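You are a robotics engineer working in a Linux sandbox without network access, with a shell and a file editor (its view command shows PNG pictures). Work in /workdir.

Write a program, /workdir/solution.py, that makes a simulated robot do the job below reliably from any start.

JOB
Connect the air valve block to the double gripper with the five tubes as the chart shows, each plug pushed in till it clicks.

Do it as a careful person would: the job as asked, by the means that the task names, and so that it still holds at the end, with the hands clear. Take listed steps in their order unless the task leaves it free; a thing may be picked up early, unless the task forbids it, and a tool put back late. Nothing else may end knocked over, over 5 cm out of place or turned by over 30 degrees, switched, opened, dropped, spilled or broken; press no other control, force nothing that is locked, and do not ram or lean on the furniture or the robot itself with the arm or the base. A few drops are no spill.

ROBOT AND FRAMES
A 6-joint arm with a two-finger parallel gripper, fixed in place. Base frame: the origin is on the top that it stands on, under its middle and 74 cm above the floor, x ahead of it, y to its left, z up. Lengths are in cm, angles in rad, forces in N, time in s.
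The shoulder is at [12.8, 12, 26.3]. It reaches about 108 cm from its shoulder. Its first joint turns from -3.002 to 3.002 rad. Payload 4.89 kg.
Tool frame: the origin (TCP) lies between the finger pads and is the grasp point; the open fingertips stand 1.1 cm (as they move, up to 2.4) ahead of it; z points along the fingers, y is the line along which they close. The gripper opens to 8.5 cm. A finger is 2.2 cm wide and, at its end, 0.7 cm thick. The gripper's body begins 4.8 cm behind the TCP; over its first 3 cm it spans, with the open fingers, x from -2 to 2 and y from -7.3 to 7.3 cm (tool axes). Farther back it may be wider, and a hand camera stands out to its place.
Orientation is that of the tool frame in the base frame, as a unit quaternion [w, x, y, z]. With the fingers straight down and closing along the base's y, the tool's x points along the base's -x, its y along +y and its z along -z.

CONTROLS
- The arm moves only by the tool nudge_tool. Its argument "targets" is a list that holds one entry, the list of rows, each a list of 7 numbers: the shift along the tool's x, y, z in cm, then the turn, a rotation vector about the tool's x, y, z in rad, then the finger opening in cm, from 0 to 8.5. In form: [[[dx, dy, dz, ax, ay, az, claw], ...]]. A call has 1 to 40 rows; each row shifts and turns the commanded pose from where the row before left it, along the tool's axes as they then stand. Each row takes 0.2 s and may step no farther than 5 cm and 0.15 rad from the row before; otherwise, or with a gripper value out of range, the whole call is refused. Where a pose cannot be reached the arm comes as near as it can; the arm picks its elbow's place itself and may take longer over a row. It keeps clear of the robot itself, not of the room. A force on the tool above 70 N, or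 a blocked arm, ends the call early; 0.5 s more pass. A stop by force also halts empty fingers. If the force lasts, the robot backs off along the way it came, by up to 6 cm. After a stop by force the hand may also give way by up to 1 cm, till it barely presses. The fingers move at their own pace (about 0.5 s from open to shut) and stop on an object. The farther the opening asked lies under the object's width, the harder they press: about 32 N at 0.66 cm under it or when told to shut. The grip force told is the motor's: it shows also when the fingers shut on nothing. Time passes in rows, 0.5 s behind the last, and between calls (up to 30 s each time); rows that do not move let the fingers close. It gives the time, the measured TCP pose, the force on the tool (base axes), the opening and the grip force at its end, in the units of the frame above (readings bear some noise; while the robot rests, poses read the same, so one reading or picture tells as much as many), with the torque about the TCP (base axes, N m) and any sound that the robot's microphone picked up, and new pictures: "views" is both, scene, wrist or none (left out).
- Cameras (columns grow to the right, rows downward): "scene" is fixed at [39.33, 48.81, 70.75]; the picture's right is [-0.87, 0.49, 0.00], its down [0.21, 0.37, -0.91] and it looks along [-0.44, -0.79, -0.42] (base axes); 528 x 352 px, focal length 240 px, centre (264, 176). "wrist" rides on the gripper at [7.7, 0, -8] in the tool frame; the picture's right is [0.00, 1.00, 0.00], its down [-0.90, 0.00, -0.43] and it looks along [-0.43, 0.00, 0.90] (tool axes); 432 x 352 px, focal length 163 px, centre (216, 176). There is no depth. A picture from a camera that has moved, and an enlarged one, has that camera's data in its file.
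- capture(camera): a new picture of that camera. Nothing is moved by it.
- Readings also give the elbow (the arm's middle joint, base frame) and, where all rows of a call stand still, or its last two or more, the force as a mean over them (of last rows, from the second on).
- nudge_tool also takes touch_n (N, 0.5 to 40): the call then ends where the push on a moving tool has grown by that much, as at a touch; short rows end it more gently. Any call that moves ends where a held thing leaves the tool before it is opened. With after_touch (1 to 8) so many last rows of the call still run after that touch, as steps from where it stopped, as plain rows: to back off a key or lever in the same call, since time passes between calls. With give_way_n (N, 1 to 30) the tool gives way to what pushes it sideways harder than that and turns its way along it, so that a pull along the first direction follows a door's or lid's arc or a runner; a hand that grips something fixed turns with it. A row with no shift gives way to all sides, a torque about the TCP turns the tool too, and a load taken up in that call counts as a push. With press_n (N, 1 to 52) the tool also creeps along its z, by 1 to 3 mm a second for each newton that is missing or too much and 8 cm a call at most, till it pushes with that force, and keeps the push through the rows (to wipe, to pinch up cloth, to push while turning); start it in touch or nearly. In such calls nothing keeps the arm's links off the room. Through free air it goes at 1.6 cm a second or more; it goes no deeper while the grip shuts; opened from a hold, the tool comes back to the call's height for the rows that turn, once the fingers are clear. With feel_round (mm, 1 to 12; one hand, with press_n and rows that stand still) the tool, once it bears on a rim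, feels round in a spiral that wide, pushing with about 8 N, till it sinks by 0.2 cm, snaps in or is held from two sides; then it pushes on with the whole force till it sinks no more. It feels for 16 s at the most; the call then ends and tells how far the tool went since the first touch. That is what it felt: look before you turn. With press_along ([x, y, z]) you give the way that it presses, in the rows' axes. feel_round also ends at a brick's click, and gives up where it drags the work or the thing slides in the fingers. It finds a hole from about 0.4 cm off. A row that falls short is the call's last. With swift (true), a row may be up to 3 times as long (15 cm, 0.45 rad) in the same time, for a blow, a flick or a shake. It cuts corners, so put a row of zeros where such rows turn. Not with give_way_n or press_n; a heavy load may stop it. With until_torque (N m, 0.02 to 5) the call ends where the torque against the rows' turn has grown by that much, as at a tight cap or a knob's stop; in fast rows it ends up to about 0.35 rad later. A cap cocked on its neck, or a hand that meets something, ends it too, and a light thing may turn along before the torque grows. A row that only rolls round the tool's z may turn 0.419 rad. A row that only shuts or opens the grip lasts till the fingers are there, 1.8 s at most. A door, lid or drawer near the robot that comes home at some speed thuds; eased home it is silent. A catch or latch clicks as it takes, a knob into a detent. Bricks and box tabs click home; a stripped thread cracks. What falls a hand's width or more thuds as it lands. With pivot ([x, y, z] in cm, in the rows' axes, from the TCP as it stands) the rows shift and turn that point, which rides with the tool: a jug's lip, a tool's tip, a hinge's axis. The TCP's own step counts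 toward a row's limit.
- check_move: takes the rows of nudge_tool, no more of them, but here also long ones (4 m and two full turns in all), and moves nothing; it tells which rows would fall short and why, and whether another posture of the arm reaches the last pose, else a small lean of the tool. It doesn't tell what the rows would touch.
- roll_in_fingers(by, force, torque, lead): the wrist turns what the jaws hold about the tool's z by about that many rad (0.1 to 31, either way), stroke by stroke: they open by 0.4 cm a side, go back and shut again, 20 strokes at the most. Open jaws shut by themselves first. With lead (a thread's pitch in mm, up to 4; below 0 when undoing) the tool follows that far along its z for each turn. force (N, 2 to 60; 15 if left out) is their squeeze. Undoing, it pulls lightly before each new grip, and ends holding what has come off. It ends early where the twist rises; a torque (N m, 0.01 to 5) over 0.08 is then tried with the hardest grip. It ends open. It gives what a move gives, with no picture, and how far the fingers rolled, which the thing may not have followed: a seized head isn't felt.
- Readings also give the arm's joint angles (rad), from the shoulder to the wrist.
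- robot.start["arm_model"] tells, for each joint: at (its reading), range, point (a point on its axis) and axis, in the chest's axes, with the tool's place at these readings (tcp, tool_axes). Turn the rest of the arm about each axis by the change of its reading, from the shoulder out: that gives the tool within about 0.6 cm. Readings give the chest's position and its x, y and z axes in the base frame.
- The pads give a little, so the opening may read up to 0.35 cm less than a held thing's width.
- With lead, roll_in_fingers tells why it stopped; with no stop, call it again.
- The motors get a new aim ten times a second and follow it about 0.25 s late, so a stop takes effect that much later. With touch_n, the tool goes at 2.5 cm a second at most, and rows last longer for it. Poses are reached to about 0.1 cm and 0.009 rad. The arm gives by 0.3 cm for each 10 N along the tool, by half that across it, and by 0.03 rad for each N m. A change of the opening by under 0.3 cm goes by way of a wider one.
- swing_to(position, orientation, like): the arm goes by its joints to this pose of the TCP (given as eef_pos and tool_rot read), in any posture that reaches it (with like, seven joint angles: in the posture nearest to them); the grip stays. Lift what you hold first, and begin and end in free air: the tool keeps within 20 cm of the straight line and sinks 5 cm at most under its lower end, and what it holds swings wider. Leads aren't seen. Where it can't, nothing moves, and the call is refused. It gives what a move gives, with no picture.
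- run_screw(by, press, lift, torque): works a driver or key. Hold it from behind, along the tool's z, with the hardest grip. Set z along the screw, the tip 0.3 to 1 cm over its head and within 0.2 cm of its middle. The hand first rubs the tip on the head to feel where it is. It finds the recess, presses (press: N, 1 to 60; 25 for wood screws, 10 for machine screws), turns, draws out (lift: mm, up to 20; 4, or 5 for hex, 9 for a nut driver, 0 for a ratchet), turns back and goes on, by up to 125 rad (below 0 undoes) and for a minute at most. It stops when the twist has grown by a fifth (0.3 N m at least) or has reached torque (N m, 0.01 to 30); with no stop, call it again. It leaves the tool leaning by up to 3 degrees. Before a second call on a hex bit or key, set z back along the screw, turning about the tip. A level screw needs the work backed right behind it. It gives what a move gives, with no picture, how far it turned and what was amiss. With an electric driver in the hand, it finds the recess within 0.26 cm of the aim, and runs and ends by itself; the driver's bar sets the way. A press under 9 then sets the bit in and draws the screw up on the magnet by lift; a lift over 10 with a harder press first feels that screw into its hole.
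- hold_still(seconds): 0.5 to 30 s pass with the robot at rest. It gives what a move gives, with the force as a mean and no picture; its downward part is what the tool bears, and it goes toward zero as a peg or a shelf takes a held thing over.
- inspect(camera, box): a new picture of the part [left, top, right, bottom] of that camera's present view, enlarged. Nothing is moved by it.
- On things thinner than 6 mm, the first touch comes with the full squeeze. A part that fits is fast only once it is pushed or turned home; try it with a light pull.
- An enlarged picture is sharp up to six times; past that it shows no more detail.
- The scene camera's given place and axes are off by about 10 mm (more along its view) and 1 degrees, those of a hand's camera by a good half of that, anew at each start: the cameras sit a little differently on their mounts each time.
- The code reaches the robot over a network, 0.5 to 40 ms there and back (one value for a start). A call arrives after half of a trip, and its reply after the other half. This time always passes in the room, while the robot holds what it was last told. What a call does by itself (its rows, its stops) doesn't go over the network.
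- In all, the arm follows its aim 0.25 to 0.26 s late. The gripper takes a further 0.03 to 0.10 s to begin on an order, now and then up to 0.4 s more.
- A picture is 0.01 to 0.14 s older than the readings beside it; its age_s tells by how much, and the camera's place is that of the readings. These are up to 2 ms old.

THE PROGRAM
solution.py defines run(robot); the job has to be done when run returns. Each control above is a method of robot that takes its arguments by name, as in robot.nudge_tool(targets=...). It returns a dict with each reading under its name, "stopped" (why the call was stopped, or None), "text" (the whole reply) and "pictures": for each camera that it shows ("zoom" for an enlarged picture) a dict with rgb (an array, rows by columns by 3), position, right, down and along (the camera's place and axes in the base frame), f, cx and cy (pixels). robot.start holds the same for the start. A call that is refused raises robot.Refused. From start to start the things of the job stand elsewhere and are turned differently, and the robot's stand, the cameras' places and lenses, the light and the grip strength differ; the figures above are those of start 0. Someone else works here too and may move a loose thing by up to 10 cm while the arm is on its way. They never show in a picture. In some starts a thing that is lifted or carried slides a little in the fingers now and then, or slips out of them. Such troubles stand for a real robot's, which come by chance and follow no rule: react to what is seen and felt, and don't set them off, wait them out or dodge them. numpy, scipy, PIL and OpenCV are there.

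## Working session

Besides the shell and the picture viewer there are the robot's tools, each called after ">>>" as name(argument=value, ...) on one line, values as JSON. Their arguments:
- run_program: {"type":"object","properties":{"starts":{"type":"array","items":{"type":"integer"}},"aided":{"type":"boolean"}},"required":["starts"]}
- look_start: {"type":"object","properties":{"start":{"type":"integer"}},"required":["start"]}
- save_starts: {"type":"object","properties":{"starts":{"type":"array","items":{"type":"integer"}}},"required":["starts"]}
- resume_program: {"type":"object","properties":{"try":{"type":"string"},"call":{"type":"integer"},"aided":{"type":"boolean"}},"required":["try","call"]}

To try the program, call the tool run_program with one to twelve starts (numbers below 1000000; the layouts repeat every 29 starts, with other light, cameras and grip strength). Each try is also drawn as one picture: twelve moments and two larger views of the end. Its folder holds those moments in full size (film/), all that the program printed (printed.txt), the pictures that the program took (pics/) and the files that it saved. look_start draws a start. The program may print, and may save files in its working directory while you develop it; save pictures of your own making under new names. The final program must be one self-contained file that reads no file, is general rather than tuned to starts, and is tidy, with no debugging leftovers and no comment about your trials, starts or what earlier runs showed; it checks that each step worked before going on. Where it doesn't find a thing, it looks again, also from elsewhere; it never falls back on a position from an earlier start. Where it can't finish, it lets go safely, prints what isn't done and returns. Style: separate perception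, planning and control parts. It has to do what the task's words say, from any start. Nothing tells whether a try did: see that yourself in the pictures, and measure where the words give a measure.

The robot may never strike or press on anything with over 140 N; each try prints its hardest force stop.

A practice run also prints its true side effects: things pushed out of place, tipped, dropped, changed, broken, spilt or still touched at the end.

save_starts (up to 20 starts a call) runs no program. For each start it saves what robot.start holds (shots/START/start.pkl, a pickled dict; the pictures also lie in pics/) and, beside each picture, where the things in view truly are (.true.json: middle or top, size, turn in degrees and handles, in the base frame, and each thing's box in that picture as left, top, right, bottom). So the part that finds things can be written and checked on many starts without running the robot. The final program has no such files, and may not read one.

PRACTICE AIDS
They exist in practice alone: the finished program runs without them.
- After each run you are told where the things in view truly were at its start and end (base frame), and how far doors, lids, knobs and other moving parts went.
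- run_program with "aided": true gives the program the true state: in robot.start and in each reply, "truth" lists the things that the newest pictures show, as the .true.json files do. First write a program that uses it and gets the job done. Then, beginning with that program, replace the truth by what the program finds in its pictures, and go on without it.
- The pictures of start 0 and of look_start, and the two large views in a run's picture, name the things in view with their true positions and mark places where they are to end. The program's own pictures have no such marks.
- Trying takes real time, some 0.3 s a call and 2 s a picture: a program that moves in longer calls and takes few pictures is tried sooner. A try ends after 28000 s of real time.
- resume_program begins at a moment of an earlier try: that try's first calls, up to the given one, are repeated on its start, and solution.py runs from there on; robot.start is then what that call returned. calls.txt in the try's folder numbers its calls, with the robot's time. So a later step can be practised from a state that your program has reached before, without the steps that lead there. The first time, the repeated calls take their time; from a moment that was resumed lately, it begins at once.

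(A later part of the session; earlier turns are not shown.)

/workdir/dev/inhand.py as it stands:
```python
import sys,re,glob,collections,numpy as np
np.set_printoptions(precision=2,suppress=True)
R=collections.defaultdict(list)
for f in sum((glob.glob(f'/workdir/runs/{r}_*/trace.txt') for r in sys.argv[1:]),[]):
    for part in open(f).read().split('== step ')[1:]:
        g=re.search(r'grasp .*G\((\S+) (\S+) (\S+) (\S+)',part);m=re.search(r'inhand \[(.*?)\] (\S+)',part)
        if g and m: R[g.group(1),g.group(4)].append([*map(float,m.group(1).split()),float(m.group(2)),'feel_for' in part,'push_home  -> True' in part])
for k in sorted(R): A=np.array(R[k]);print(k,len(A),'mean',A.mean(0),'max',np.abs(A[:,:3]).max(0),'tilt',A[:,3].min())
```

>>> run_program(starts=[58,60,90,63,66,69,73,74,75,59,65,71], aided=true)

```text
start 58: the program ran to its end; ended at 891 s after 456 calls; force stops 0; side effects: none; picture: runs/023_start58/film.png
truly, at the start (base frame, cm): blue air tube middle [49.3, -44.3, 0.3]; blue tube plug middle [48.9, -75.1, 0.7], turned -1.0 degrees; blue tube plug middle [49.6, -13.6, 0.7], turned 179.0 degrees; red air tube middle [44.1, -39.7, 0.3]; red tube plug middle [45.2, -70.4, 0.7], turned 3.0 degrees; red tube plug middle [43.1, -9.0, 0.7], turned -178.0 degrees; green air tube middle [34.9, -49.5, 0.3]; green tube plug middle [28.4, -79.3, 0.7], turned -7.0 degrees; green tube plug middle [39.8, -19.5, 0.7], turned 174.0 degrees; yellow air tube middle [35.8, -37.9, 0.3]; yellow tube plug middle [31.1, -67.9, 0.7], turned 152.0 degrees; yellow tube plug middle [35.3, -7.5, 0.7], turned 0.0 degrees; black air tube middle [32.1, -46.4, 0.4]; black tube plug middle [34.0, -76.7, 0.7], turned -170.0 degrees; black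 tube plug middle [33.5, -15.8, 0.7], turned 1.0 degrees
truly, at the end (base frame, cm): blue air tube middle [43.2, -47.7, 1.7]; blue tube plug middle [30.4, -67.3, 4.8], turned 94.0 degrees; blue tube plug middle [30.2, -33.2, 4.8], turned -73.0 degrees; red air tube middle [42.6, -45.6, 1.7]; red tube plug middle [30.3, -63.2, 4.8], turned -115.0 degrees; red tube plug middle [30.2, -37.4, 4.8], turned 77.0 degrees; green air tube middle [40.9, -42.4, 1.5]; green tube plug middle [30.3, -59.0, 4.8], turned 90.0 degrees; green tube plug middle [30.2, -20.6, 4.8], turned 86.0 degrees; yellow air tube middle [41.1, -40.5, 1.7]; yellow tube plug middle [30.2, -54.8, 4.8], turned -102.0 degrees; yellow tube plug middle [30.2, -29.0, 4.8], turned 93.0 degrees; black air tube middle [43.3, -38.6, 1.9]; black tube plug middle [30.2, -50.6, 4.8], turned -92.0 degrees; black tube plug middle [30.2, -24.8, 4.8], turned 89.0 degrees
END seated 10 steps 12 calls 456 pics 78 clock 891.0 real 975

start 60: the program ran to its end; ended at 845 s after 440 calls; force stops 0; side effects: none; picture: runs/023_start60/film.png
truly, at the start (base frame, cm): blue air tube middle [40.6, -54.7, 0.3]; blue tube plug middle [40.9, -85.3, 0.7], turned 3.0 degrees; blue tube plug middle [40.9, -24.1, 0.7], turned 145.0 degrees; red air tube middle [39.6, -42.9, 0.4]; red tube plug middle [41.1, -73.6, 0.7], turned 5.0 degrees; red tube plug middle [38.4, -12.2, 0.7], turned -177.0 degrees; green air tube middle [34.6, -55.8, 0.3]; green tube plug middle [33.1, -86.5, 0.7], turned -1.0 degrees; green tube plug middle [36.0, -25.1, 0.7], turned -2.0 degrees; yellow air tube middle [29.6, -38.9, 0.3]; yellow tube plug middle [32.0, -69.5, 0.7], turned 5.0 degrees; yellow tube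 plug middle [27.1, -8.2, 0.7], turned -175.0 degrees; black air tube middle [27.7, -46.4, 0.3]; black tube plug middle [30.2, -77.0, 0.7], turned 6.0 degrees; black tube plug middle [25.2, -15.7, 0.7], turned 5.0 degrees; air line chart middle [-0.6, -67.8, 13.3], turned 94.0 degrees
truly, at the end (base frame, cm): blue air tube middle [38.9, -54.5, 1.9]; blue tube plug middle [25.3, -72.4, 4.8], turned 97.0 degrees; blue tube plug middle [25.4, -38.2, 4.8], turned 67.0 degrees; red air tube middle [38.9, -51.1, 1.9]; red tube plug middle [25.4, -68.2, 4.8], turned -91.0 degrees; red tube plug middle [25.3, -42.3, 4.8], turned -81.0 degrees; green air tube middle [37.7, -46.3, 1.9]; green tube plug middle [25.3, -64.0, 4.8], turned 100.0 degrees; green tube plug middle [25.3, -25.6, 4.8], turned -86.0 degrees; yellow air tube middle [38.9, -44.5, 1.8]; yellow tube plug middle [25.3, -59.8, 4.8], turned 95.0 degrees; yellow tube plug middle [25.4, -34.0, 4.8], turned 89.0 degrees; black air tube middle [39.0, -40.6, 1.9]; black tube plug middle [25.5, -55.6, 4.8], turned -92.0 degrees; black tube plug middle [25.4, -29.8, 4.8], turned 86.0 degrees
END seated 10 steps 12 calls 440 pics 74 clock 844.6 real 885

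start 90: the program ran to its end; ended at 936 s after 473 calls; force stops 0; side effects: none; picture: runs/023_start90/film.png
truly, at the start (base frame, cm): blue air tube middle [43.3, -40.4, 0.3]; blue tube plug middle [44.0, -71.2, 0.7], turned 1.0 degrees; blue tube plug middle [42.7, -9.7, 0.7], turned -179.0 degrees; red air tube middle [40.5, -33.3, 0.3]; red tube plug middle [40.9, -64.0, 0.7], turned 1.0 degrees; red tube plug middle [40.1, -2.6, 0.7], turned -180.0 degrees; green air tube middle [35.6, -43.9, 0.3]; green tube plug middle [34.1, -74.6, 0.7], turned -1.0 degrees; green tube plug middle [37.2, -13.2, 0.7], turned -3.0 degrees; yellow air tube middle [29.7, -21.6, 0.3]; yellow tube plug middle [32.2, -52.3, 0.7], turned 5.0 degrees; yellow tube plug middle [26.8, 9.0, 0.7], turned -175.0 degrees; black air tube middle [25.6, -36.7, 0.3]; black tube plug middle [26.8, -67.4, 0.7], turned 4.0 degrees; black tube plug middle [24.4, -5.9, 0.7], turned 2.0 degrees; air line chart middle [0.2, -58.4, 13.3], turned 98.0 degrees
truly, at the end (base frame, cm): blue air tube middle [38.2, -42.9, 1.9]; blue tube plug middle [25.3, -62.4, 4.8], turned -118.0 degrees; blue tube plug middle [25.3, -28.2, 4.8], turned -56.0 degrees; red air tube middle [37.3, -40.2, 1.9]; red tube plug middle [25.3, -58.2, 4.8], turned -117.0 degrees; red tube plug middle [25.3, -32.4, 4.8], turned 35.0 degrees; green air tube middle [37.7, -36.4, 1.7]; green tube plug middle [25.3, -54.0, 4.8], turned 105.0 degrees; green tube plug middle [25.3, -15.6, 4.8], turned -87.0 degrees; yellow air tube middle [37.3, -32.8, 1.8]; yellow tube plug middle [25.4, -49.8, 4.8], turned -93.0 degrees; yellow tube plug middle [25.3, -24.0, 4.8], turned 89.0 degrees; black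 air tube middle [33.5, -33.4, 1.7]; black tube plug middle [25.4, -45.6, 4.8], turned -93.0 degrees; black tube plug middle [25.3, -19.8, 4.8], turned 88.0 degrees
END seated 10 steps 13 calls 473 pics 79 clock 936.3 real 987

start 63: the program ran to its end; ended at 1002 s after 509 calls; force stops 0; side effects: none; picture: runs/023_start63/film.png
truly, at the start (base frame, cm): blue air tube middle [44.0, -50.7, 0.3]; blue tube plug middle [43.7, -81.4, 0.7], turned -1.0 degrees; blue tube plug middle [44.3, -19.9, 0.7], turned 179.0 degrees; red air tube middle [39.7, -40.3, 0.3]; red tube plug middle [40.2, -71.1, 0.7], turned 1.0 degrees; red tube plug middle [39.1, -9.6, 0.7], turned -179.0 degrees; green air tube middle [26.5, -38.1, 0.3]; green tube plug middle [27.2, -68.8, 0.7], turned 3.0 degrees; yellow air tube middle [35.7, -27.8, 0.3]; yellow tube plug middle [32.7, -58.4, 0.7], turned -5.0 degrees; yellow tube plug middle [38.4, 2.8, 0.7], turned 175.0 degrees; black air tube middle [30.2, -46.7, 0.3]; black tube plug middle [33.2, -77.3, 0.7], turned 7.0 degrees; black tube plug middle [27.2, -16.1, 0.7], turned 6.0 degrees; air line chart middle [-6.9, -61.8, 13.3], turned 78.0 degrees
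truly, at the end (base frame, cm): blue air tube middle [38.1, -47.5, 2.0]; blue tube plug middle [25.4, -67.4, 4.8], turned 87.0 degrees; blue tube plug middle [25.4, -33.2, 4.8], turned 76.0 degrees; red air tube middle [38.1, -45.1, 2.0]; red tube plug middle [25.4, -63.2, 4.8], turned -111.0 degrees; red tube plug middle [25.5, -37.4, 4.8], turned 83.0 degrees; green air tube middle [37.4, -39.4, 1.8]; green tube plug middle [25.4, -59.0, 4.8], turned -92.0 degrees; green tube plug middle [25.4, -20.6, 4.8], turned -90.0 degrees; yellow air tube middle [38.7, -38.0, 1.7]; yellow tube plug middle [25.4, -54.8, 4.8], turned -95.0 degrees; yellow tube plug middle [25.3, -29.0, 4.8], turned -86.0 degrees; black air tube middle [36.3, -42.1, 2.0]; black tube plug middle [25.3, -50.6, 4.8], turned 94.0 degrees; black tube plug middle [25.3, -24.8, 4.8], turned -64.0 degrees
END seated 10 steps 14 calls 509 pics 83 clock 1002.2 real 1029

start 66: the program ran to its end; ended at 804 s after 427 calls; force stops 0; side effects: none; picture: runs/023_start66/film.png
truly, at the start (base frame, cm): blue air tube middle [48.0, -51.0, 0.3]; blue tube plug middle [48.4, -20.3, 0.7], turned 179.0 degrees; red air tube middle [45.8, -31.4, 0.3]; red tube plug middle [45.1, -62.1, 0.7], turned -1.0 degrees; red tube plug middle [46.6, -0.6, 0.7], turned 178.0 degrees; green air tube middle [42.2, -44.1, 0.3]; green tube plug middle [42.6, -13.3, 0.7], turned -1.0 degrees; yellow air tube middle [35.1, -35.0, 0.5]; yellow tube plug middle [32.8, -65.4, 0.7], turned 166.0 degrees; yellow tube plug middle [35.1, -4.3, 0.7], turned -3.0 degrees; black air tube middle [31.0, -52.5, 0.3]; black tube plug middle [32.5, -21.9, 0.7], turned 171.0 degrees
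truly, at the end (base frame, cm): blue air tube middle [43.8, -49.8, 1.9]; blue tube plug middle [30.3, -33.2, 4.8], turned -90.0 degrees; red air tube middle [41.8, -43.9, 2.0]; red tube plug middle [30.2, -37.4, 4.8], turned 83.0 degrees; green air tube middle [42.8, -40.5, 1.7]; green tube plug middle [30.2, -59.0, 4.8], turned 92.0 degrees; green tube plug middle [30.3, -20.6, 4.8], turned 79.0 degrees; yellow air tube middle [41.9, -38.8, 1.9]; yellow tube plug middle [30.2, -54.8, 4.8], turned -90.0 degrees; yellow tube plug middle [30.3, -29.0, 4.8], turned 32.0 degrees; black air tube middle [36.3, -41.1, 1.6]; black tube plug middle [30.3, -50.6, 4.8], turned -91.0 degrees; black tube plug middle [30.3, -24.8, 4.8], turned 95.0 degrees
END seated 10 steps 11 calls 427 pics 70 clock 804.0 real 842

start 69: the program ran to its end; ended at 744 s after 390 calls; force stops 0; side effects: none; picture: runs/023_start69/film.png
truly, at the start (base frame, cm): blue air tube middle [40.5, -60.0, 0.3]; blue tube plug middle [38.8, -90.7, 0.7], turned -3.0 degrees; blue tube plug middle [42.3, -29.3, 0.7], turned 176.0 degrees; red air tube middle [39.7, -42.0, 0.3]; red tube plug middle [40.5, -72.6, 0.7], turned 17.0 degrees; red tube plug middle [39.9, -11.2, 0.7], turned 180.0 degrees; green air tube middle [34.0, -58.4, 0.3]; green tube plug middle [33.0, -89.2, 0.7], turned -2.0 degrees; green tube plug middle [35.1, -27.7, 0.7], turned -2.0 degrees; yellow air tube middle [28.8, -42.7, 0.4]; yellow tube plug middle [37.8, -71.6, 0.7], turned 30.0 degrees; yellow tube plug middle [24.9, -12.4, 0.7], turned -171.0 degrees; black air tube middle [30.5, -43.6, 0.3]; black tube plug middle [29.3, -74.1, 0.7], turned 177.0 degrees; black tube plug middle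 [32.2, -13.1, 0.7], turned 176.0 degrees; air line chart middle [-1.9, -73.3, 13.3], turned 84.0 degrees
truly, at the end (base frame, cm): blue air tube middle [39.0, -55.1, 1.9]; blue tube plug middle [25.3, -72.4, 4.8], turned 91.0 degrees; blue tube plug middle [25.4, -38.2, 4.8], turned -51.0 degrees; red air tube middle [36.7, -48.7, 2.2]; red tube plug middle [25.3, -68.2, 4.8], turned -91.0 degrees; red tube plug middle [25.5, -42.4, 4.8], turned -88.0 degrees; green air tube middle [38.0, -45.5, 1.9]; green tube plug middle [25.3, -64.0, 4.8], turned 96.0 degrees; green tube plug middle [25.3, -25.6, 4.8], turned -89.0 degrees; yellow air tube middle [37.7, -43.4, 2.1]; yellow tube plug middle [25.4, -59.8, 4.8], turned -91.0 degrees; yellow tube plug middle [25.3, -34.0, 4.8], turned -88.0 degrees; black air tube middle [33.2, -43.2, 2.0]; black tube plug middle [25.3, -55.6, 4.8], turned -90.0 degrees; black tube plug middle [25.3, -29.8, 4.8], turned 90.0 degrees
END seated 10 steps 10 calls 390 pics 66 clock 744.4 real 734

start 73: the program ran to its end; ended at 1052 s after 537 calls; force stops 0; side effects: none; picture: runs/023_start73/film.png
truly, at the start (base frame, cm): blue air tube middle [48.9, -46.2, 0.3]; blue tube plug middle [48.7, -76.9, 0.7], turned 0.0 degrees; blue tube plug middle [49.1, -15.4, 0.7], turned 179.0 degrees; red air tube middle [45.7, -37.6, 0.3]; red tube plug middle [46.1, -68.4, 0.7], turned 1.0 degrees; red tube plug middle [45.4, -6.9, 0.7], turned -180.0 degrees; green air tube middle [41.0, -51.6, 0.3]; green tube plug middle [39.8, -81.9, 0.7], turned 0.0 degrees; green tube plug middle [40.5, -21.5, 0.7], turned 168.0 degrees; yellow air tube middle [38.8, -43.1, 0.3]; yellow tube plug middle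 [38.4, -73.2, 0.7], turned 9.0 degrees; yellow tube plug middle [42.1, -12.9, 0.7], turned -179.0 degrees; black air tube middle [32.0, -50.4, 0.3]; black tube plug middle [31.2, -81.1, 0.7], turned 0.0 degrees; black tube plug middle [32.8, -19.6, 0.7], turned -1.0 degrees; air line chart middle [6.6, -67.3, 13.3], turned 90.0 degrees
truly, at the end (base frame, cm): blue air tube middle [42.5, -46.9, 2.1]; blue tube plug middle [30.3, -67.4, 4.8], turned 91.0 degrees; blue tube plug middle [30.3, -33.2, 4.8], turned 88.0 degrees; red air tube middle [42.7, -44.7, 2.1]; red tube plug middle [30.3, -63.2, 4.8], turned 97.0 degrees; red tube plug middle [30.3, -37.4, 4.8], turned 95.0 degrees; green air tube middle [42.2, -41.3, 1.8]; green tube plug middle [30.3, -59.0, 4.8], turned 91.0 degrees; green tube plug middle [30.3, -20.6, 4.8], turned 89.0 degrees; yellow air tube middle [43.6, -39.9, 1.8]; yellow tube plug middle [30.4, -54.8, 4.8], turned 97.0 degrees; yellow tube plug middle [30.4, -29.0, 4.8], turned 89.0 degrees; black air tube middle [40.1, -40.0, 1.9]; black tube plug middle [30.3, -50.6, 4.8], turned -94.0 degrees; black tube plug middle [30.3, -24.8, 4.8], turned 90.0 degrees
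END seated 10 steps 16 calls 537 pics 90 clock 1051.8 real 1102

start 74: the program ran to its end; ended at 819 s after 430 calls; force stops 0; side effects: none; picture: runs/023_start74/film.png
truly, at the start (base frame, cm): blue air tube middle [32.1, -57.3, 0.4]; blue tube plug middle [35.7, -87.8, 0.7], turned -175.0 degrees; red air tube middle [45.1, -40.8, 0.3]; red tube plug middle [46.2, -10.0, 0.7], turned 177.0 degrees; green air tube middle [40.2, -48.9, 0.3]; green tube plug middle [38.8, -79.6, 0.7], turned 175.0 degrees; green tube plug middle [41.6, -18.2, 0.7], turned -3.0 degrees; yellow air tube middle [38.0, -33.6, 0.3]; yellow tube plug middle [37.2, -64.4, 0.7], turned 178.0 degrees; yellow tube plug middle [38.9, -2.9, 0.7], turned -2.0 degrees; black air tube middle [35.4, -42.9, 0.3]; black tube plug middle [38.2, -73.3, 0.7], turned 13.0 degrees; black tube plug middle [33.6, -12.3, 0.7], turned -177.0 degrees; air line chart middle [6.6, -69.0, 13.3], turned 97.0 degrees
truly, at the end (base frame, cm): blue air tube middle [43.2, -52.5, 2.1]; blue tube plug middle [30.4, -33.2, 4.8], turned -98.0 degrees; red air tube middle [43.7, -45.8, 2.0]; red tube plug middle [30.4, -37.4, 4.8], turned -85.0 degrees; green air tube middle [42.4, -41.7, 1.9]; green tube plug middle [30.3, -59.0, 4.8], turned 93.0 degrees; green tube plug middle [30.3, -20.6, 4.8], turned -86.0 degrees; yellow air tube middle [43.7, -38.4, 1.7]; yellow tube plug middle [30.4, -54.8, 4.8], turned -98.0 degrees; yellow tube plug middle [30.3, -29.0, 4.8], turned 79.0 degrees; black air tube middle [37.2, -41.8, 1.8]; black tube plug middle [30.4, -50.6, 4.8], turned -122.0 degrees; black tube plug middle [30.4, -24.8, 4.8], turned -89.0 degrees
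END seated 10 steps 11 calls 430 pics 71 clock 819.2 real 831

start 75: the program ran to its end; ended at 981 s after 506 calls; force stops 0; side effects: none; picture: runs/023_start75/film.png
truly, at the start (base frame, cm): blue air tube middle [48.7, -35.3, 0.3]; blue tube plug middle [48.5, -66.0, 0.7], turned 0.0 degrees; red air tube middle [44.9, -39.1, 0.3]; red tube plug middle [45.4, -69.8, 0.7], turned 0.0 degrees; red tube plug middle [44.4, -8.3, 0.7], turned 1.0 degrees; green air tube middle [34.1, -53.4, 0.3]; green tube plug middle [31.3, -83.9, 0.7], turned -3.0 degrees; yellow air tube middle [37.0, -34.7, 0.5]; black air tube middle [39.2, -47.5, 0.3]; black tube plug middle [42.5, -78.0, 0.7], turned 6.0 degrees; air line chart middle [3.4, -67.2, 13.3], turned 84.0 degrees
truly, at the end (base frame, cm): blue air tube middle [43.6, -48.8, 1.8]; blue tube plug middle [30.4, -33.2, 4.8], turned 73.0 degrees; red air tube middle [43.6, -46.8, 1.9]; red tube plug middle [30.3, -37.4, 4.8], turned 80.0 degrees; green air tube middle [42.7, -40.8, 1.8]; green tube plug middle [30.3, -59.0, 4.8], turned -90.0 degrees; green tube plug middle [30.4, -20.6, 4.8], turned -85.0 degrees; yellow air tube middle [43.8, -38.4, 2.3]; yellow tube plug middle [30.3, -54.8, 4.8], turned 90.0 degrees; yellow tube plug middle [30.3, -29.0, 4.8], turned 100.0 degrees; black air tube middle [43.0, -42.0, 2.0]; black tube plug middle [30.4, -50.6, 4.8], turned -94.0 degrees; black tube plug middle [30.3, -24.8, 4.8], turned 91.0 degrees
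END seated 10 steps 14 calls 506 pics 81 clock 981.3 real 1076

start 59: the program ran to its end; ended at 841 s after 445 calls; force stops 0; side effects: none; picture: runs/023_start59/film.png
truly, at the start (base frame, cm): blue air tube middle [42.0, -52.3, 0.4]; blue tube plug middle [42.4, -83.0, 0.7], turned 178.0 degrees; blue tube plug middle [36.9, -22.4, 0.7], turned 25.0 degrees; red air tube middle [40.8, -44.6, 0.3]; red tube plug middle [39.3, -75.2, 0.7], turned 174.0 degrees; red tube plug middle [43.8, -14.1, 0.7], turned 2.0 degrees; green air tube middle [33.4, -43.3, 0.3]; green tube plug middle [27.7, -72.8, 0.7], turned 0.0 degrees; green tube plug middle [39.3, -13.7, 0.7], turned 175.0 degrees; yellow air tube middle [32.4, -37.1, 0.3]; yellow tube plug middle [28.9, -67.4, 0.7], turned 162.0 degrees; yellow tube plug middle [34.8, -6.6, 0.7], turned -2.0 degrees; black air tube middle [35.0, -50.7, 0.4]; black tube plug middle [30.9, -80.6, 0.7], turned -6.0 degrees; black tube plug middle [35.1, -21.0, 0.7], turned -170.0 degrees
truly, at the end (base frame, cm): blue air tube middle [37.8, -52.8, 2.0]; blue tube plug middle [25.4, -72.4, 4.8], turned 92.0 degrees; blue tube plug middle [25.3, -38.2, 4.8], turned -86.0 degrees; red air tube middle [38.6, -50.7, 2.0]; red tube plug middle [25.3, -68.2, 4.8], turned 104.0 degrees; red tube plug middle [25.3, -42.4, 4.8], turned 122.0 degrees; green air tube middle [37.5, -45.5, 1.9]; green tube plug middle [25.3, -64.0, 4.8], turned -90.0 degrees; green tube plug middle [25.3, -25.6, 4.8], turned -90.0 degrees; yellow air tube middle [37.4, -43.6, 1.9]; yellow tube plug middle [25.3, -59.8, 4.8], turned 8.0 degrees; yellow tube plug middle [25.3, -34.0, 4.8], turned 81.0 degrees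; black air tube middle [36.7, -48.1, 2.1]; black tube plug middle [25.3, -55.6, 4.8], turned 94.0 degrees; black tube plug middle [25.3, -29.8, 4.8], turned 92.0 degrees
END seated 10 steps 12 calls 445 pics 74 clock 840.7 real 932

start 65: the program ran to its end; ended at 768 s after 404 calls; force stops 0; side effects: none; picture: runs/023_start65/film.png
truly, at the start (base frame, cm): blue air tube middle [42.1, -57.6, 0.3]; blue tube plug middle [40.0, -88.2, 0.7], turned -6.0 degrees; blue tube plug middle [43.8, -26.8, 0.7], turned 177.0 degrees; red air tube middle [36.5, -34.8, 0.3]; red tube plug middle [40.0, -65.0, 0.7], turned -173.0 degrees; red tube plug middle [33.7, -4.5, 0.7], turned 5.0 degrees; green air tube middle [36.2, -51.0, 0.5]; green tube plug middle [38.5, -81.7, 0.7], turned 3.0 degrees; green tube plug middle [31.7, -20.6, 0.7], turned -168.0 degrees; yellow air tube middle [31.8, -41.5, 0.4]; yellow tube plug middle [27.4, -71.9, 0.7], turned -8.0 degrees; yellow tube plug middle [36.3, -11.1, 0.7], turned 162.0 degrees; black air tube middle [33.1, -54.1, 0.3]; black tube plug middle [35.3, -84.7, 0.7], turned 5.0 degrees; black tube plug middle [30.8, -23.5, 0.7], turned 178.0 degrees; air line chart middle [2.3, -69.0, 13.3], turned 96.0 degrees
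truly, at the end (base frame, cm): blue air tube middle [38.8, -55.0, 1.8]; blue tube plug middle [25.3, -72.4, 4.8], turned 102.0 degrees; blue tube plug middle [25.3, -38.2, 4.8], turned -87.0 degrees; red air tube middle [37.3, -49.2, 1.9]; red tube plug middle [25.4, -68.2, 4.8], turned 156.0 degrees; red tube plug middle [25.4, -42.4, 4.8], turned -75.0 degrees; green air tube middle [38.1, -45.0, 1.9]; green tube plug middle [25.3, -64.0, 4.8], turned -88.0 degrees; green tube plug middle [25.4, -25.6, 4.8], turned -94.0 degrees; yellow air tube middle [38.1, -44.1, 2.0]; yellow tube plug middle [25.4, -59.8, 4.8], turned -96.0 degrees; yellow tube plug middle [25.3, -34.0, 4.8], turned 36.0 degrees; black air tube middle [38.0, -45.1, 2.0]; black tube plug middle [25.3, -55.6, 4.8], turned 92.0 degrees; black tube plug middle [25.4, -29.8, 4.8], turned -82.0 degrees
END seated 10 steps 11 calls 404 pics 70 clock 767.5 real 849

start 71: the program ran to its end; ended at 1198 s after 576 calls; force stops 0; side effects: none; picture: runs/023_start71/film.png
truly, at the start (base frame, cm): blue air tube middle [57.2, -20.8, 0.4]; blue tube plug middle [33.7, -2.0, 0.7], turned -152.0 degrees; red air tube middle [47.4, -9.8, 0.3]; red tube plug middle [65.8, -34.4, 0.7], turned -144.0 degrees; red tube plug middle [29.2, 15.0, 0.7], turned 34.0 degrees; green air tube middle [56.6, -12.2, 0.3]; green tube plug middle [78.6, -33.7, 0.7], turned 46.0 degrees; green tube plug middle [36.3, 10.7, 0.7], turned -148.0 degrees; yellow air tube middle [35.8, -5.6, 0.3]; yellow tube plug middle [58.1, -26.7, 0.7], turned 46.0 degrees; yellow tube plug middle [13.5, 15.6, 0.7], turned -134.0 degrees; black air tube middle [48.7, -3.8, 0.4]; black tube plug middle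 [65.6, -28.8, 0.7], turned 40.0 degrees; black tube plug middle [30.8, 20.4, 0.7], turned -132.0 degrees
truly, at the end (base frame, cm): blue air tube middle [58.4, -11.2, 1.8]; blue tube plug middle [62.0, -33.3, 4.8], turned 137.0 degrees; blue tube plug middle [37.9, -9.1, 4.8], turned -45.0 degrees; red air tube middle [54.9, -9.9, 2.3]; red tube plug middle [59.1, -30.3, 4.8], turned 138.0 degrees; red tube plug middle [40.8, -12.1, 4.8], turned -45.0 degrees; green air tube middle [51.0, -5.7, 2.3]; green tube plug middle [56.1, -27.4, 4.8], turned 138.0 degrees; green tube plug middle [29.2, 0.1, 4.7], turned 119.0 degrees; yellow air tube middle [48.9, -4.9, 1.2]; yellow tube plug middle [53.1, -24.4, 4.8], turned 137.0 degrees; yellow tube plug middle [23.5, 2.9, 0.7], turned 99.0 degrees; black air tube middle [49.9, -1.3, 2.1]; black tube plug middle [50.2, -21.4, 4.8], turned -46.0 degrees; black tube plug middle [31.9, -3.1, 4.8], turned 133.0 degrees
END seated 9 steps 20 calls 576 pics 98 clock 1197.6 real 1489
```

```bash
cd /workdir; cp -r src src_023; python3 dev/brief.py 023_start71 | cut -c1-260; tail -8 runs/023_start71/trace.txt | cut -c1-200; python3 dev/brief.py 023_start{58,60,90,63,66,69,73,74,75,59,65} | sed 's/{ \[[0-9]*\] row [0-9]*: touch}//g' | grep -E "####|!|\{|SLID|SHORT|drag|feel|unseen| move" | cut -c1-200; python3 dev/inhand.py 023
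```

```text
##### 023_start71
1 [34] yellow0 @[ 2.67 -15.52] -1.57 move G(-1 0.00 -0.4 0.20 1.1 COLLAR) to[15, -25]
2 [55] blue1 @[ 3.17 19.16] 1.57 move G(1 0.25 -0.3 0.26 2.0) { [63] row 6: touch} to[8, 26]
3 [77] black0 @[ 6.39 -22.68] -1.57 connect
4 [109] green1 @[13.58 25.45] 1.40 connect G(1 0.62 0.1 0.42 2.6)
5 [140] red0 @[ 2.77 -26.45] -1.75 connect to[18, -28] { [153] row 16: touch}
6 [161] blue1 @[ 7.04 26.99] 1.75 connect G(1 0.62 -0.2 0.33 1.7)
7 [196] yellow0 @[ 15.26 -27.24] -1.40 connect { [215] row 10: touch} {(-0.16 0N) [216] row 3: it sank and bears again, or is held } feel
8 [229] red0 @[ 18.93 -27.54] -1.40 connect
9 [261] green0 @[ 12.19 -31.06] -1.57 connect G(-1 0.25 0.0 0.55 1.7)
10 [297] red1 @[11.3 31.25] 1.40 connect G(1 0.62 -0.2 0.33 2.6)
11 [333] blue0 @[ 9.61 -32.2 ] -1.57 connect
12 [372] black1 @[17.89 41.31] 1.40 connect G(1 0.62 -0.1 0.42 2.6)
13 [407] yellow1 @[ 1.18 31.55] 2.09 move G(1 0.20 -0.5 0.07 2.0) { [415] row 6: touch} to[5, 32] { [420] row 1: touch} !lifting was cut short.
14 [431] yellow1 @[ 1.09 31.45] 2.09 move G(-1 0.20 0.5 0.07 2.0) { [440] row 6: touch} to[15, 32] { [445] row 1: touch} !lifting was cut short.
15 [455] yellow1 @[ 0.94 31.65] 2.09 drag at[10, 18] to[15, 12] { [464] row 2: touch} !a move was stopped in row 2: the force on the tool
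16 [477] yellow1 @[ 1.09 31.45] 2.09 drag at[8, 20] to[15, 14] { [482] row 5: touch} !met something.
17 [491] yellow1 @[ 1.19 31.3 ] 2.09 drag at[8, 22] to[15, 21] { [500] row 1: touch} !a move was stopped in row 1: the force on the tool
18 [514] yellow1 @[ 0.2 30.51] 2.27 drag at[16, 8] to[15, -6] { [525] row 3: touch} !a move was stopped in row 3: the force on the tool { [526] row 2: the held thing left the tool}
19 [535] yellow1 @[ 0.39 29.12] 2.09 drag at[14, 9] to[15, -7] { [545] row 3: touch} !a move was stopped in row 3: the force on the tool
20 [557] yellow1 @[ 0.79 29.12] 2.27 drag at[6, 22] to[13, 21] to[13, 21] { [568] row 4: touch} !a move was stopped in row 4: the force on the tool !the yellow tube is not connected to port 3 of the 
== step 20 [557 1161s] yellow1 @[ 0.79 29.12] 2.27 drag | unseen []
[557 1161s] pinch  -> [ 5.9  22.35  2.73 -0.32  0.45  0.  ] [32.91  2.48  0.2 ] [-8.02  1.37  0.  ] 
[557 1161s] laying_pose  -> [13.   21.44  2.73 -1.57  0.45  0.  ] 
[557 1161s] drag_goal  -> [13.   21.44  2.73 -1.57  0.45  0.  ] 
[566 1182s] close_on  -> None w 0.29 F [-0.07 -0.    0.24]
     [568] stopped in row 4: the force on the tool changed by as much as was asked; the commanded pos
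Trying again: a move was stopped in row 4: the force on the tool changed by as much as was asked; the commanded pose now lies on the row's line, as far along as the tool got.
Not done: the yellow tube is not connected to port 3 of the gripper.
##### 023_start58
1 [42] yellow0 @[ 1.78 -23.52] -1.75 move G(-1 0.00 -0.4 0.20 1.1 COLLAR)  to[11, -25]
2 [63] black1 @[ 3.96 27.99] 1.57 move G(-1 0.00 0.0 0.55 2.0) to[16, 32]
##### 023_start60
2 [59] black0 @[ 5.54 -27.69] -1.40 connect G(-1 0.25 -0.1 0.42 2.6)  {(-0.02 2N) [81] row 3: it sank and bears again, or is held f} feel
7 [241] green0 @[ 8.91 -30.76] -1.75 connect  {(-0.02 2N) [263] row 3: it sank and bears again, or is held } feel
##### 023_start90
2 [69] black0 @[ 2.17 -27.94] -1.57 move to[21, -28]
8 [284] green0 @[ 9.71 -29.82] -1.75 connect    SHORT [-0.37  0.58 -0.52  0.    0.01  0.  ] [0.19 0.34 0.
10 [359] black1 @[-1.45 34.87] 1.75 move G(1 0.50 -0.2 0.33 2.6)  to[7, 33] 
12 [413] yellow1 @[ 2.97 42.45] 1.75 move G(1 0.50 -0.2 0.33 2.6) to[5, 32]
##### 023_start63
1 [37] green0 @[ 2.57 -24.32] -1.57 move G(-1 -0.50 -0.3 0.26 2.0) to[12, -28] 
2 [58] black1 @[ 2.67 27.48] 1.75 move G(1 -0.25 -0.4 0.20 1.5 COLLAR)  to[10, 25]
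10 [356] red1 @[14.67 33.18] 1.57 connect G(1 0.62 -0.1 0.42 2.0)    SHORT [-0.61  0.15 -0.53  0.    0.   -0.01] [-0.18  0.1   !there is no free way for the arm.
12 [421] green1 @[ 1.23 32.24] 1.92 move G(1 0.25 -0.2 0.33 2.6)  to[6, 31]
##### 023_start66
1 [33] black1 @[ 3.07 21.84] 1.40 move G(1 0.25 -0.4 0.20 1.1 STEM) to[8, 31]
##### 023_start69
##### 023_start73
2 [68] black1 @[ 3.16 23.87] 1.57 move G(1 -0.50 -0.2 0.33 1.7)  !met something.
3 [83] black1 @[ 3.26 24.02] 1.57 move G(-1 -0.50 0.2 0.33 1.7)  !met something.
4 [97] green1 @[10.95 22.03] 1.40 move G(-1 0.50 -0.1 0.42 2.0) to[10, 26] 
5 [119] black1 @[ 3.16 24.02] 1.57 move G(1 -0.50 -0.3 0.26 2.6)  to[7, 28]
7 [181] black1 @[ 6.24 27.09] 1.57 move to[6, 30]
##### 023_start74
1 [33] blue1 @[ 0.93 16.78] 1.57 drag at[5, -29] to[12, -41]
2 [58] blue1 @[2.47 4.11] 1.75 connect | unseen ['blue0']
7 [248] black0 @[ 8.47 -28.18] -1.22 connect G(-1 0.25 0.0 0.24 1.7)    SHORT [-0.5   0.02 -0.69 -0.    0.   -0.  ] [ 0.06 -0.03 
##### 023_start75
1 [35] green1 @[ 4.16 20.84] 1.57 move G(1 0.25 -0.2 0.33 2.6) to[4, 32]
2 [58] black1 @[ 6.24 26.59] 1.57 move G(-1 0.00 0.0 0.55 1.7) to[7, 30]
5 [149] yellow0 @[ 1.04 -18.82] -1.57 drag at[4, 1] to[11, 16] 
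7 [211] blue0 @[ 19.03 -21.49] -1.57 move to[13, -26]
##### 023_start59
1 [32] green0 @[ 3.07 -23.33] -1.57 move G(-1 0.00 -0.3 0.26 1.7) to[10, -27]
2 [52] blue1 @[12.39 26.1 ] 1.92 move G(-1 -0.25 0.0 0.40 1.5 COLLAR) to[7, 25]
12 [409] yellow1 @[10.01 41.37] 1.40 connect    SHORT [-0.55  0.13 -0.75  0.   -0.   -0.01] [ 0.08  0.    check  
##### 023_start65
1 [32] green1 @[ 7.23 27.89] 1.75 move G(1 -0.50 -0.3 0.26 2.6)  to[15, 30]  !lifting was cut short.
('-1', '0.24') 1 mean [ 0.03  0.02 -0.03 90.    0.    1.  ] max [0.03 0.02 0.03] tilt 90.0
('-1', '0.26') 5 mean [-0.   -0.02  0.07 90.    0.    1.  ] max [0.07 0.06 0.14] tilt 90.0
('-1', '0.33') 7 mean [ 0.06  0.03  0.04 89.86  0.    1.  ] max [0.11 0.07 0.12] tilt 89.0
('-1', '0.42') 3 mean [ 0.02 -0.01  0.02 90.    0.33  1.  ] max [0.04 0.02 0.05] tilt 90.0
('-1', '0.55') 44 mean [ 0.02  0.01  0.02 90.23  0.05  1.  ] max [0.11 0.07 0.12] tilt 90.0
('1', '0.26') 2 mean [ 0.04 -0.01  0.02 90.5   0.    1.  ] max [0.05 0.02 0.03] tilt 90.0
('1', '0.33') 13 mean [-0.   -0.03  0.04 90.15  0.    1.  ] max [0.1  0.09 0.1 ] tilt 89.0
('1', '0.42') 15 mean [ 0.01 -0.02  0.   90.2   0.    1.  ] max [0.08 0.07 0.06] tilt 90.0
('1', '0.55') 29 mean [ 0.   -0.01  0.03 90.24  0.    1.  ] max [0.17 0.08 0.14] tilt 90.0
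```

```bash
cd /workdir; ls; ls src dev; wc -l src/*.py; cat dev/mk.sh
```

```text
__pycache__
data
dev
pics
runs
shots
solution.py
src
src_015
src_021
src_022
src_023
start0
dev:
base.py
brief.py
cal0.npy
common.py
h1.py
h2.py
hook_base.py
hook_collect.py
hook_x.py
inhand.py
lib.py
mk.sh
o.png
pc.py
pics.py
sheet.py
steps.py
t1.py
t10.py
t11.py
t12.py
t13.py
t14.py
t15.py
t16.py
t17.py
t18.py
t19.py
t2.py
t20.py
t21.py
t22.py
t23.py
t24.py
t25.py
t26.py
t27.py
t3.py
t30.py
t31.py
t32.py
t33.py
t4.py
t5.py
t6.py
t7.py
t8.py
t9.py
trace.py

src:
a_head.py
b1_view.py
b2_survey.py
b3_read.py
c_kin.py
d_cell.py
e_plan.py
f_arm.py
g_job.py
  134 src/a_head.py
  190 src/b1_view.py
  192 src/b2_survey.py
   76 src/b3_read.py
   82 src/c_kin.py
  112 src/d_cell.py
  333 src/e_plan.py
  126 src/f_arm.py
  343 src/g_job.py
 1588 total
#!/bin/sh
cd /workdir; cat src/*.py > dev/lib.py; cat dev/lib.py $1 > solution.py; python3 -m py_compile solution.py
```

```bash
cd /workdir; cat src/a_head.py src/f_arm.py
```

```text
"""Connects the valve block to the double gripper with five tubes, as the chart shows.

Lengths are in cm, angles in rad, forces in N.  A pose of the hand is the vector
(x, y, z, yaw, lean, roll); with all three angles at zero the fingers point straight down.
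"""
import contextlib
import functools
import itertools
from dataclasses import dataclass, field

import cv2
import numpy as np
from scipy import ndimage
from scipy.optimize import least_squares, linear_sum_assignment
from scipy.spatial.transform import Rotation

COLOURS = ("red", "green", "blue", "yellow", "black")
UP = np.array([0.0, 0.0, 1.0])

# The parts.  Places on a plug are measured from the middle of its body, towards the stem.
BODY_RADIUS, BODY_HALF = 0.67, 1.2
STEM_RADIUS, STEM_TIP = 0.3, 2.6
COLLAR_RADIUS, COLLAR_END = 0.4, -1.7
TUBE_RADIUS, TUBE_LENGTH = 0.2, 58.0
STIFF_LENGTH = 9.0      # so short a piece of tube carries its plug along as if it were rigid
PORT_PITCH, PORT_HEIGHT, RING_RADIUS = 4.2, 4.75, 0.93
BLOCK_HALF, BLOCK_DEPTH, BLOCK_HEIGHT = 10.7, 6.2, 8.2

# What stands on the blocks, as boxes in a block's frame.
VALVES = [((-BLOCK_DEPTH, -10, 0), (-2.35, 10, 14.5))]
DOUBLE_GRIPPER = [((-BLOCK_DEPTH, -6.5, 0), (-2.35, 6.5, 19)), ((-5.2, -8, 16), (-3.2, -4.6, 21.8)), ((-5.2, 4.6, 16), (-3.2, 8, 21.8))]

# The hand.
FINGER_HALF, FINGER_THICK = 1.1, 0.75
WIDE_OPEN, PINCH_OPENING = 8.5, 2.0
ARM_STIFFNESS = 40.0    # N for each cm that the commanded pose lies beyond a contact
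SNAG_FORCE = 14.0       # a pull this strong ends a move with something in the hand


class Failure(Exception):
    """A step did not work."""


# ----------------------------------------------------------------------------- geometry

def unit(vector):
    return np.asarray(vector, float) / np.linalg.norm(vector)


def heading(angle):
    return np.stack([np.cos(angle), np.sin(angle), np.zeros_like(angle, float)], -1)


def bearing(vector):
    return np.arctan2(np.asarray(vector)[..., 1], np.asarray(vector)[..., 0])


def wrap(angle):
    return (angle + np.pi) % (2 * np.pi) - np.pi


def tool_axes(pose):
    """The tool's axes, as columns, for one pose or an array of poses."""
    pose = np.asarray(pose, float)
    angles = np.stack([pose[..., 3], pose[..., 5], pose[..., 4] + np.pi], -1)
    return Rotation.from_euler("ZXY", angles).as_matrix()


def pose_of(position, axes):
    yaw, roll, lean = Rotation.from_matrix(axes).as_euler("ZXY")
    return np.array([*position, yaw, wrap(lean - np.pi), roll])


def pose_placing(point_in_tool, place, yaw, lean=0.0, roll=0.0):
    """The pose, or array of poses, with these angles that brings a point of the tool to a place."""
    pose = np.stack(np.broadcast_arrays(0.0, 0.0, 0.0, yaw, lean, roll), -1)
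    pose[..., :3] = place - np.einsum("...ij,...j->...i", tool_axes(pose), point_in_tool)
    return pose


def shifted(pose, offset):
    return np.concatenate([pose[..., :3] + offset, pose[..., 3:]], -1)


def combinations(*choices):
    """Flat arrays that together run through all combinations of these choices."""
    return [values.ravel() for values in np.meshgrid(*choices)]


def interpolate(start, end, step, turn):
    """Poses from just after start up to end, in even steps of at most this size."""
    change = end - start
    count = max(np.linalg.norm(change[:3]) / step, np.abs(change[3:]).sum() / turn)
    count = max(1, int(np.ceil(count)))
    return start + np.outer(np.arange(1, count + 1) / count, change)


def tip_reach(opening):
    """How far the fingertips stand ahead of the TCP at this opening."""
    return 2.42 - 0.025 * max(opening - 1.2, 0.0) ** 2


@dataclass
class Frame:
    """A level frame: 'out' points away from the ports, 'along' to the right when facing them."""
    origin: np.ndarray
    angle: float

    def out(self):
        return heading(self.angle)

    def along(self):
        return heading(self.angle + np.pi / 2)

    def axes(self):
        return np.column_stack([self.out, self.along, UP])

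    def point(self, out, along, height):
        return self.origin + np.stack(np.broadcast_arrays(out, along, height), -1) @ self.axes.T

    def local(self, points):
        return (points - self.origin) @ self.axes


@dataclass
class Block(Frame):
    """A block with five ports; the origin lies on the table under the middle port."""
    port_height: float = PORT_HEIGHT

    def ports(self):
        return self.point(0.0, PORT_PITCH * np.arange(-2, 3), self.port_height)


# ----------------------------------------------------------------------------- control

class Arm:
    """Moves the hand through poses and keeps track of the commanded and the measured one."""

    def __init__(self, robot, cell):
        self.robot, self.cell = robot, cell
        self.opening = WIDE_OPEN
        self.mount = np.zeros(6)
        self.read(robot.start)
        self.commanded = self.pose.copy()

    def call(self, control, **arguments):
        try:
            return getattr(self.robot, control)(**arguments)
        except self.robot.Refused as refusal:
            raise Failure(f"the robot has refused a call: {refusal}") from refusal

    def read(self, reply):
        self.reply = reply
        w, x, y, z = reply["tool_rot"]
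        self.axes = Rotation.from_quat([x, y, z, w]).as_matrix()
        self.pose = self.cell.kinematics.unwind(pose_of(reply["eef_pos"], self.axes))
        self.position = self.pose[:3]
        self.force = np.array(reply.get("mean force", reply["force"]), float)
        self.width = reply["grip_width"]

    def heard(self, *sounds):
        return any(line.startswith("heard") and sound in line for line in self.reply["text"].splitlines() for sound in sounds)

    def move(self, *stops, opening=None, step=3.0, turn=0.13, rest=0, **options):
        """Goes through the poses on straight lines.  True if the move was made in full."""
        self.opening = self.opening if opening is None else float(opening)
        stops = [self.commanded, *stops]
        path = np.concatenate([[stops[0]]] + [interpolate(a, b, step, turn) for a, b in zip(stops, stops[1:])])
        path = np.concatenate([path] + [path[-1:]] * rest)
        for first in range(0, len(path) - 1, 40):
            part = path[first:first + 41]
            axes = tool_axes(part)
            shifts = np.einsum("nji,nj->ni", axes[:-1], np.diff(part[:, :3], axis=0))
            turns = Rotation.from_matrix(axes[:-1].transpose(0, 2, 1) @ axes[1:]).as_rotvec()
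            rows = np.column_stack([shifts, turns, np.full(len(shifts), self.opening)])
            self.read(self.call("nudge_tool", targets=[rows.tolist()], **options))
            if self.reply["stopped"] or "out of reach" in self.reply["text"]:
                self.commanded = self.pose.copy()
                return False
            self.commanded = part[-1].copy()
        return True

    def shift(self, offset, **options):
        return self.move(shifted(self.commanded, offset), **options)

    def settle(self, goal, tolerance=0.06):
        """Corrects the commanded pose till the fingertips are where this pose has them."""
        tips = np.array([0, 0, tip_reach(0)])
        for _ in range(3):
            error = goal[:3] + tool_axes(goal) @ tips - self.position - self.axes @ tips
            if np.linalg.norm(error) < tolerance:
                break
            self.move(shifted(self.commanded, error), rest=1)

    def grip(self, opening):
        self.move(self.commanded, opening=opening)

    def travel(self, goal, opening=None, **options):
        """Goes to a pose by a free route.  False if there is none, or if the arm falls short."""
        route = self.cell.route(self.commanded, goal, max(self.width, opening or 0))
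        if route is None:
            return False
        arrived = self.move(*route, opening=opening, rest=1, **options)
        if self.reply["stopped"]:
            raise Failure("a move was " + self.reply["stopped"])
        if arrived and np.linalg.norm(self.position - goal[:3]) > 0.25:
            self.read(self.call("hold_still", seconds=0.5))
        if np.linalg.norm(self.position - goal[:3]) > 0.8:
            self.commanded = self.pose.copy()
            return False
        return arrived

    def go(self, goal, opening=None, **options):
        if not self.travel(goal, opening, **options):
            raise Failure("there is no free way for the arm")

    def aim(self, eye, target, **options):
        """Brings the camera to 'eye', looking at a target.  False if that cannot be done."""
        return any(self.travel(pose, WIDE_OPEN) for pose in self.cell.view_poses(eye, target, **options))

    def lower(self, goal, force=7.0):
        """Comes down gently to a pose.  Returns how far above it the hand has met something."""
        self.move(goal, step=0.4, rest=1, touch_n=force)
        return self.position[2] - goal[2]

    def feel_for_hole(self, direction, width):
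        """Presses lightly along a direction of the tool and feels round in a spiral of this width."""
        self.read(self.call("nudge_tool", targets=[[[0, 0, 0, 0, 0, 0, self.opening]] * 3], press_n=9,
                            press_along=direction.tolist(), feel_round=10 * width))
        self.commanded = self.pose.copy()

    def camera(self):
        """The wrist camera as it stands now, without a picture."""
        first = self.robot.start["pictures"]["wrist"]
        w, x, y, z = self.robot.start["tool_rot"]
        turn = self.axes @ Rotation.from_quat([x, y, z, w]).as_matrix().T
        now = {name: turn @ first[name] for name in ("right", "down", "along")}
        return View({**first, **now, "position": self.position + self.axes @ self.cell.eye_in_tool}, self.mount)

    def look(self, points, most=6.0):
        """A picture of the wrist camera, enlarged as far as these points allow."""
        camera = self.camera()
        pixels = np.clip(camera.pixel(np.reshape(points, (-1, 3))), 0, camera.size)
        low, high = pixels.min(0), pixels.max(0)
        size = camera.size * min(1.0, max(((high - low) / camera.size).max(), 1 / most))
        corner = np.clip((low + high - size) / 2, 0, camera.size - size)
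        return self.enlarge("wrist", (*corner, *np.minimum(np.ceil(corner + size), camera.size)))

    def enlarge(self, camera, box):
        picture = self.call("inspect", camera=camera, box=[int(edge) for edge in box])["pictures"]["zoom"]
        return View(picture, self.mount) if camera == "wrist" else View(picture, on_hand=False)

    def tiles(self, camera, rows):
        """Enlarged, overlapping pictures of the left and right half of these rows (0: upper, 1: lower) of a camera's view."""
        size = np.array(self.robot.start["pictures"][camera]["rgb"].shape[1::-1])
        corners = 0.45 * np.array(list(itertools.product((0, 1), rows)))
        return [self.enlarge(camera, (*corner * size, *(corner + 0.55) * size)) for corner in corners]
```

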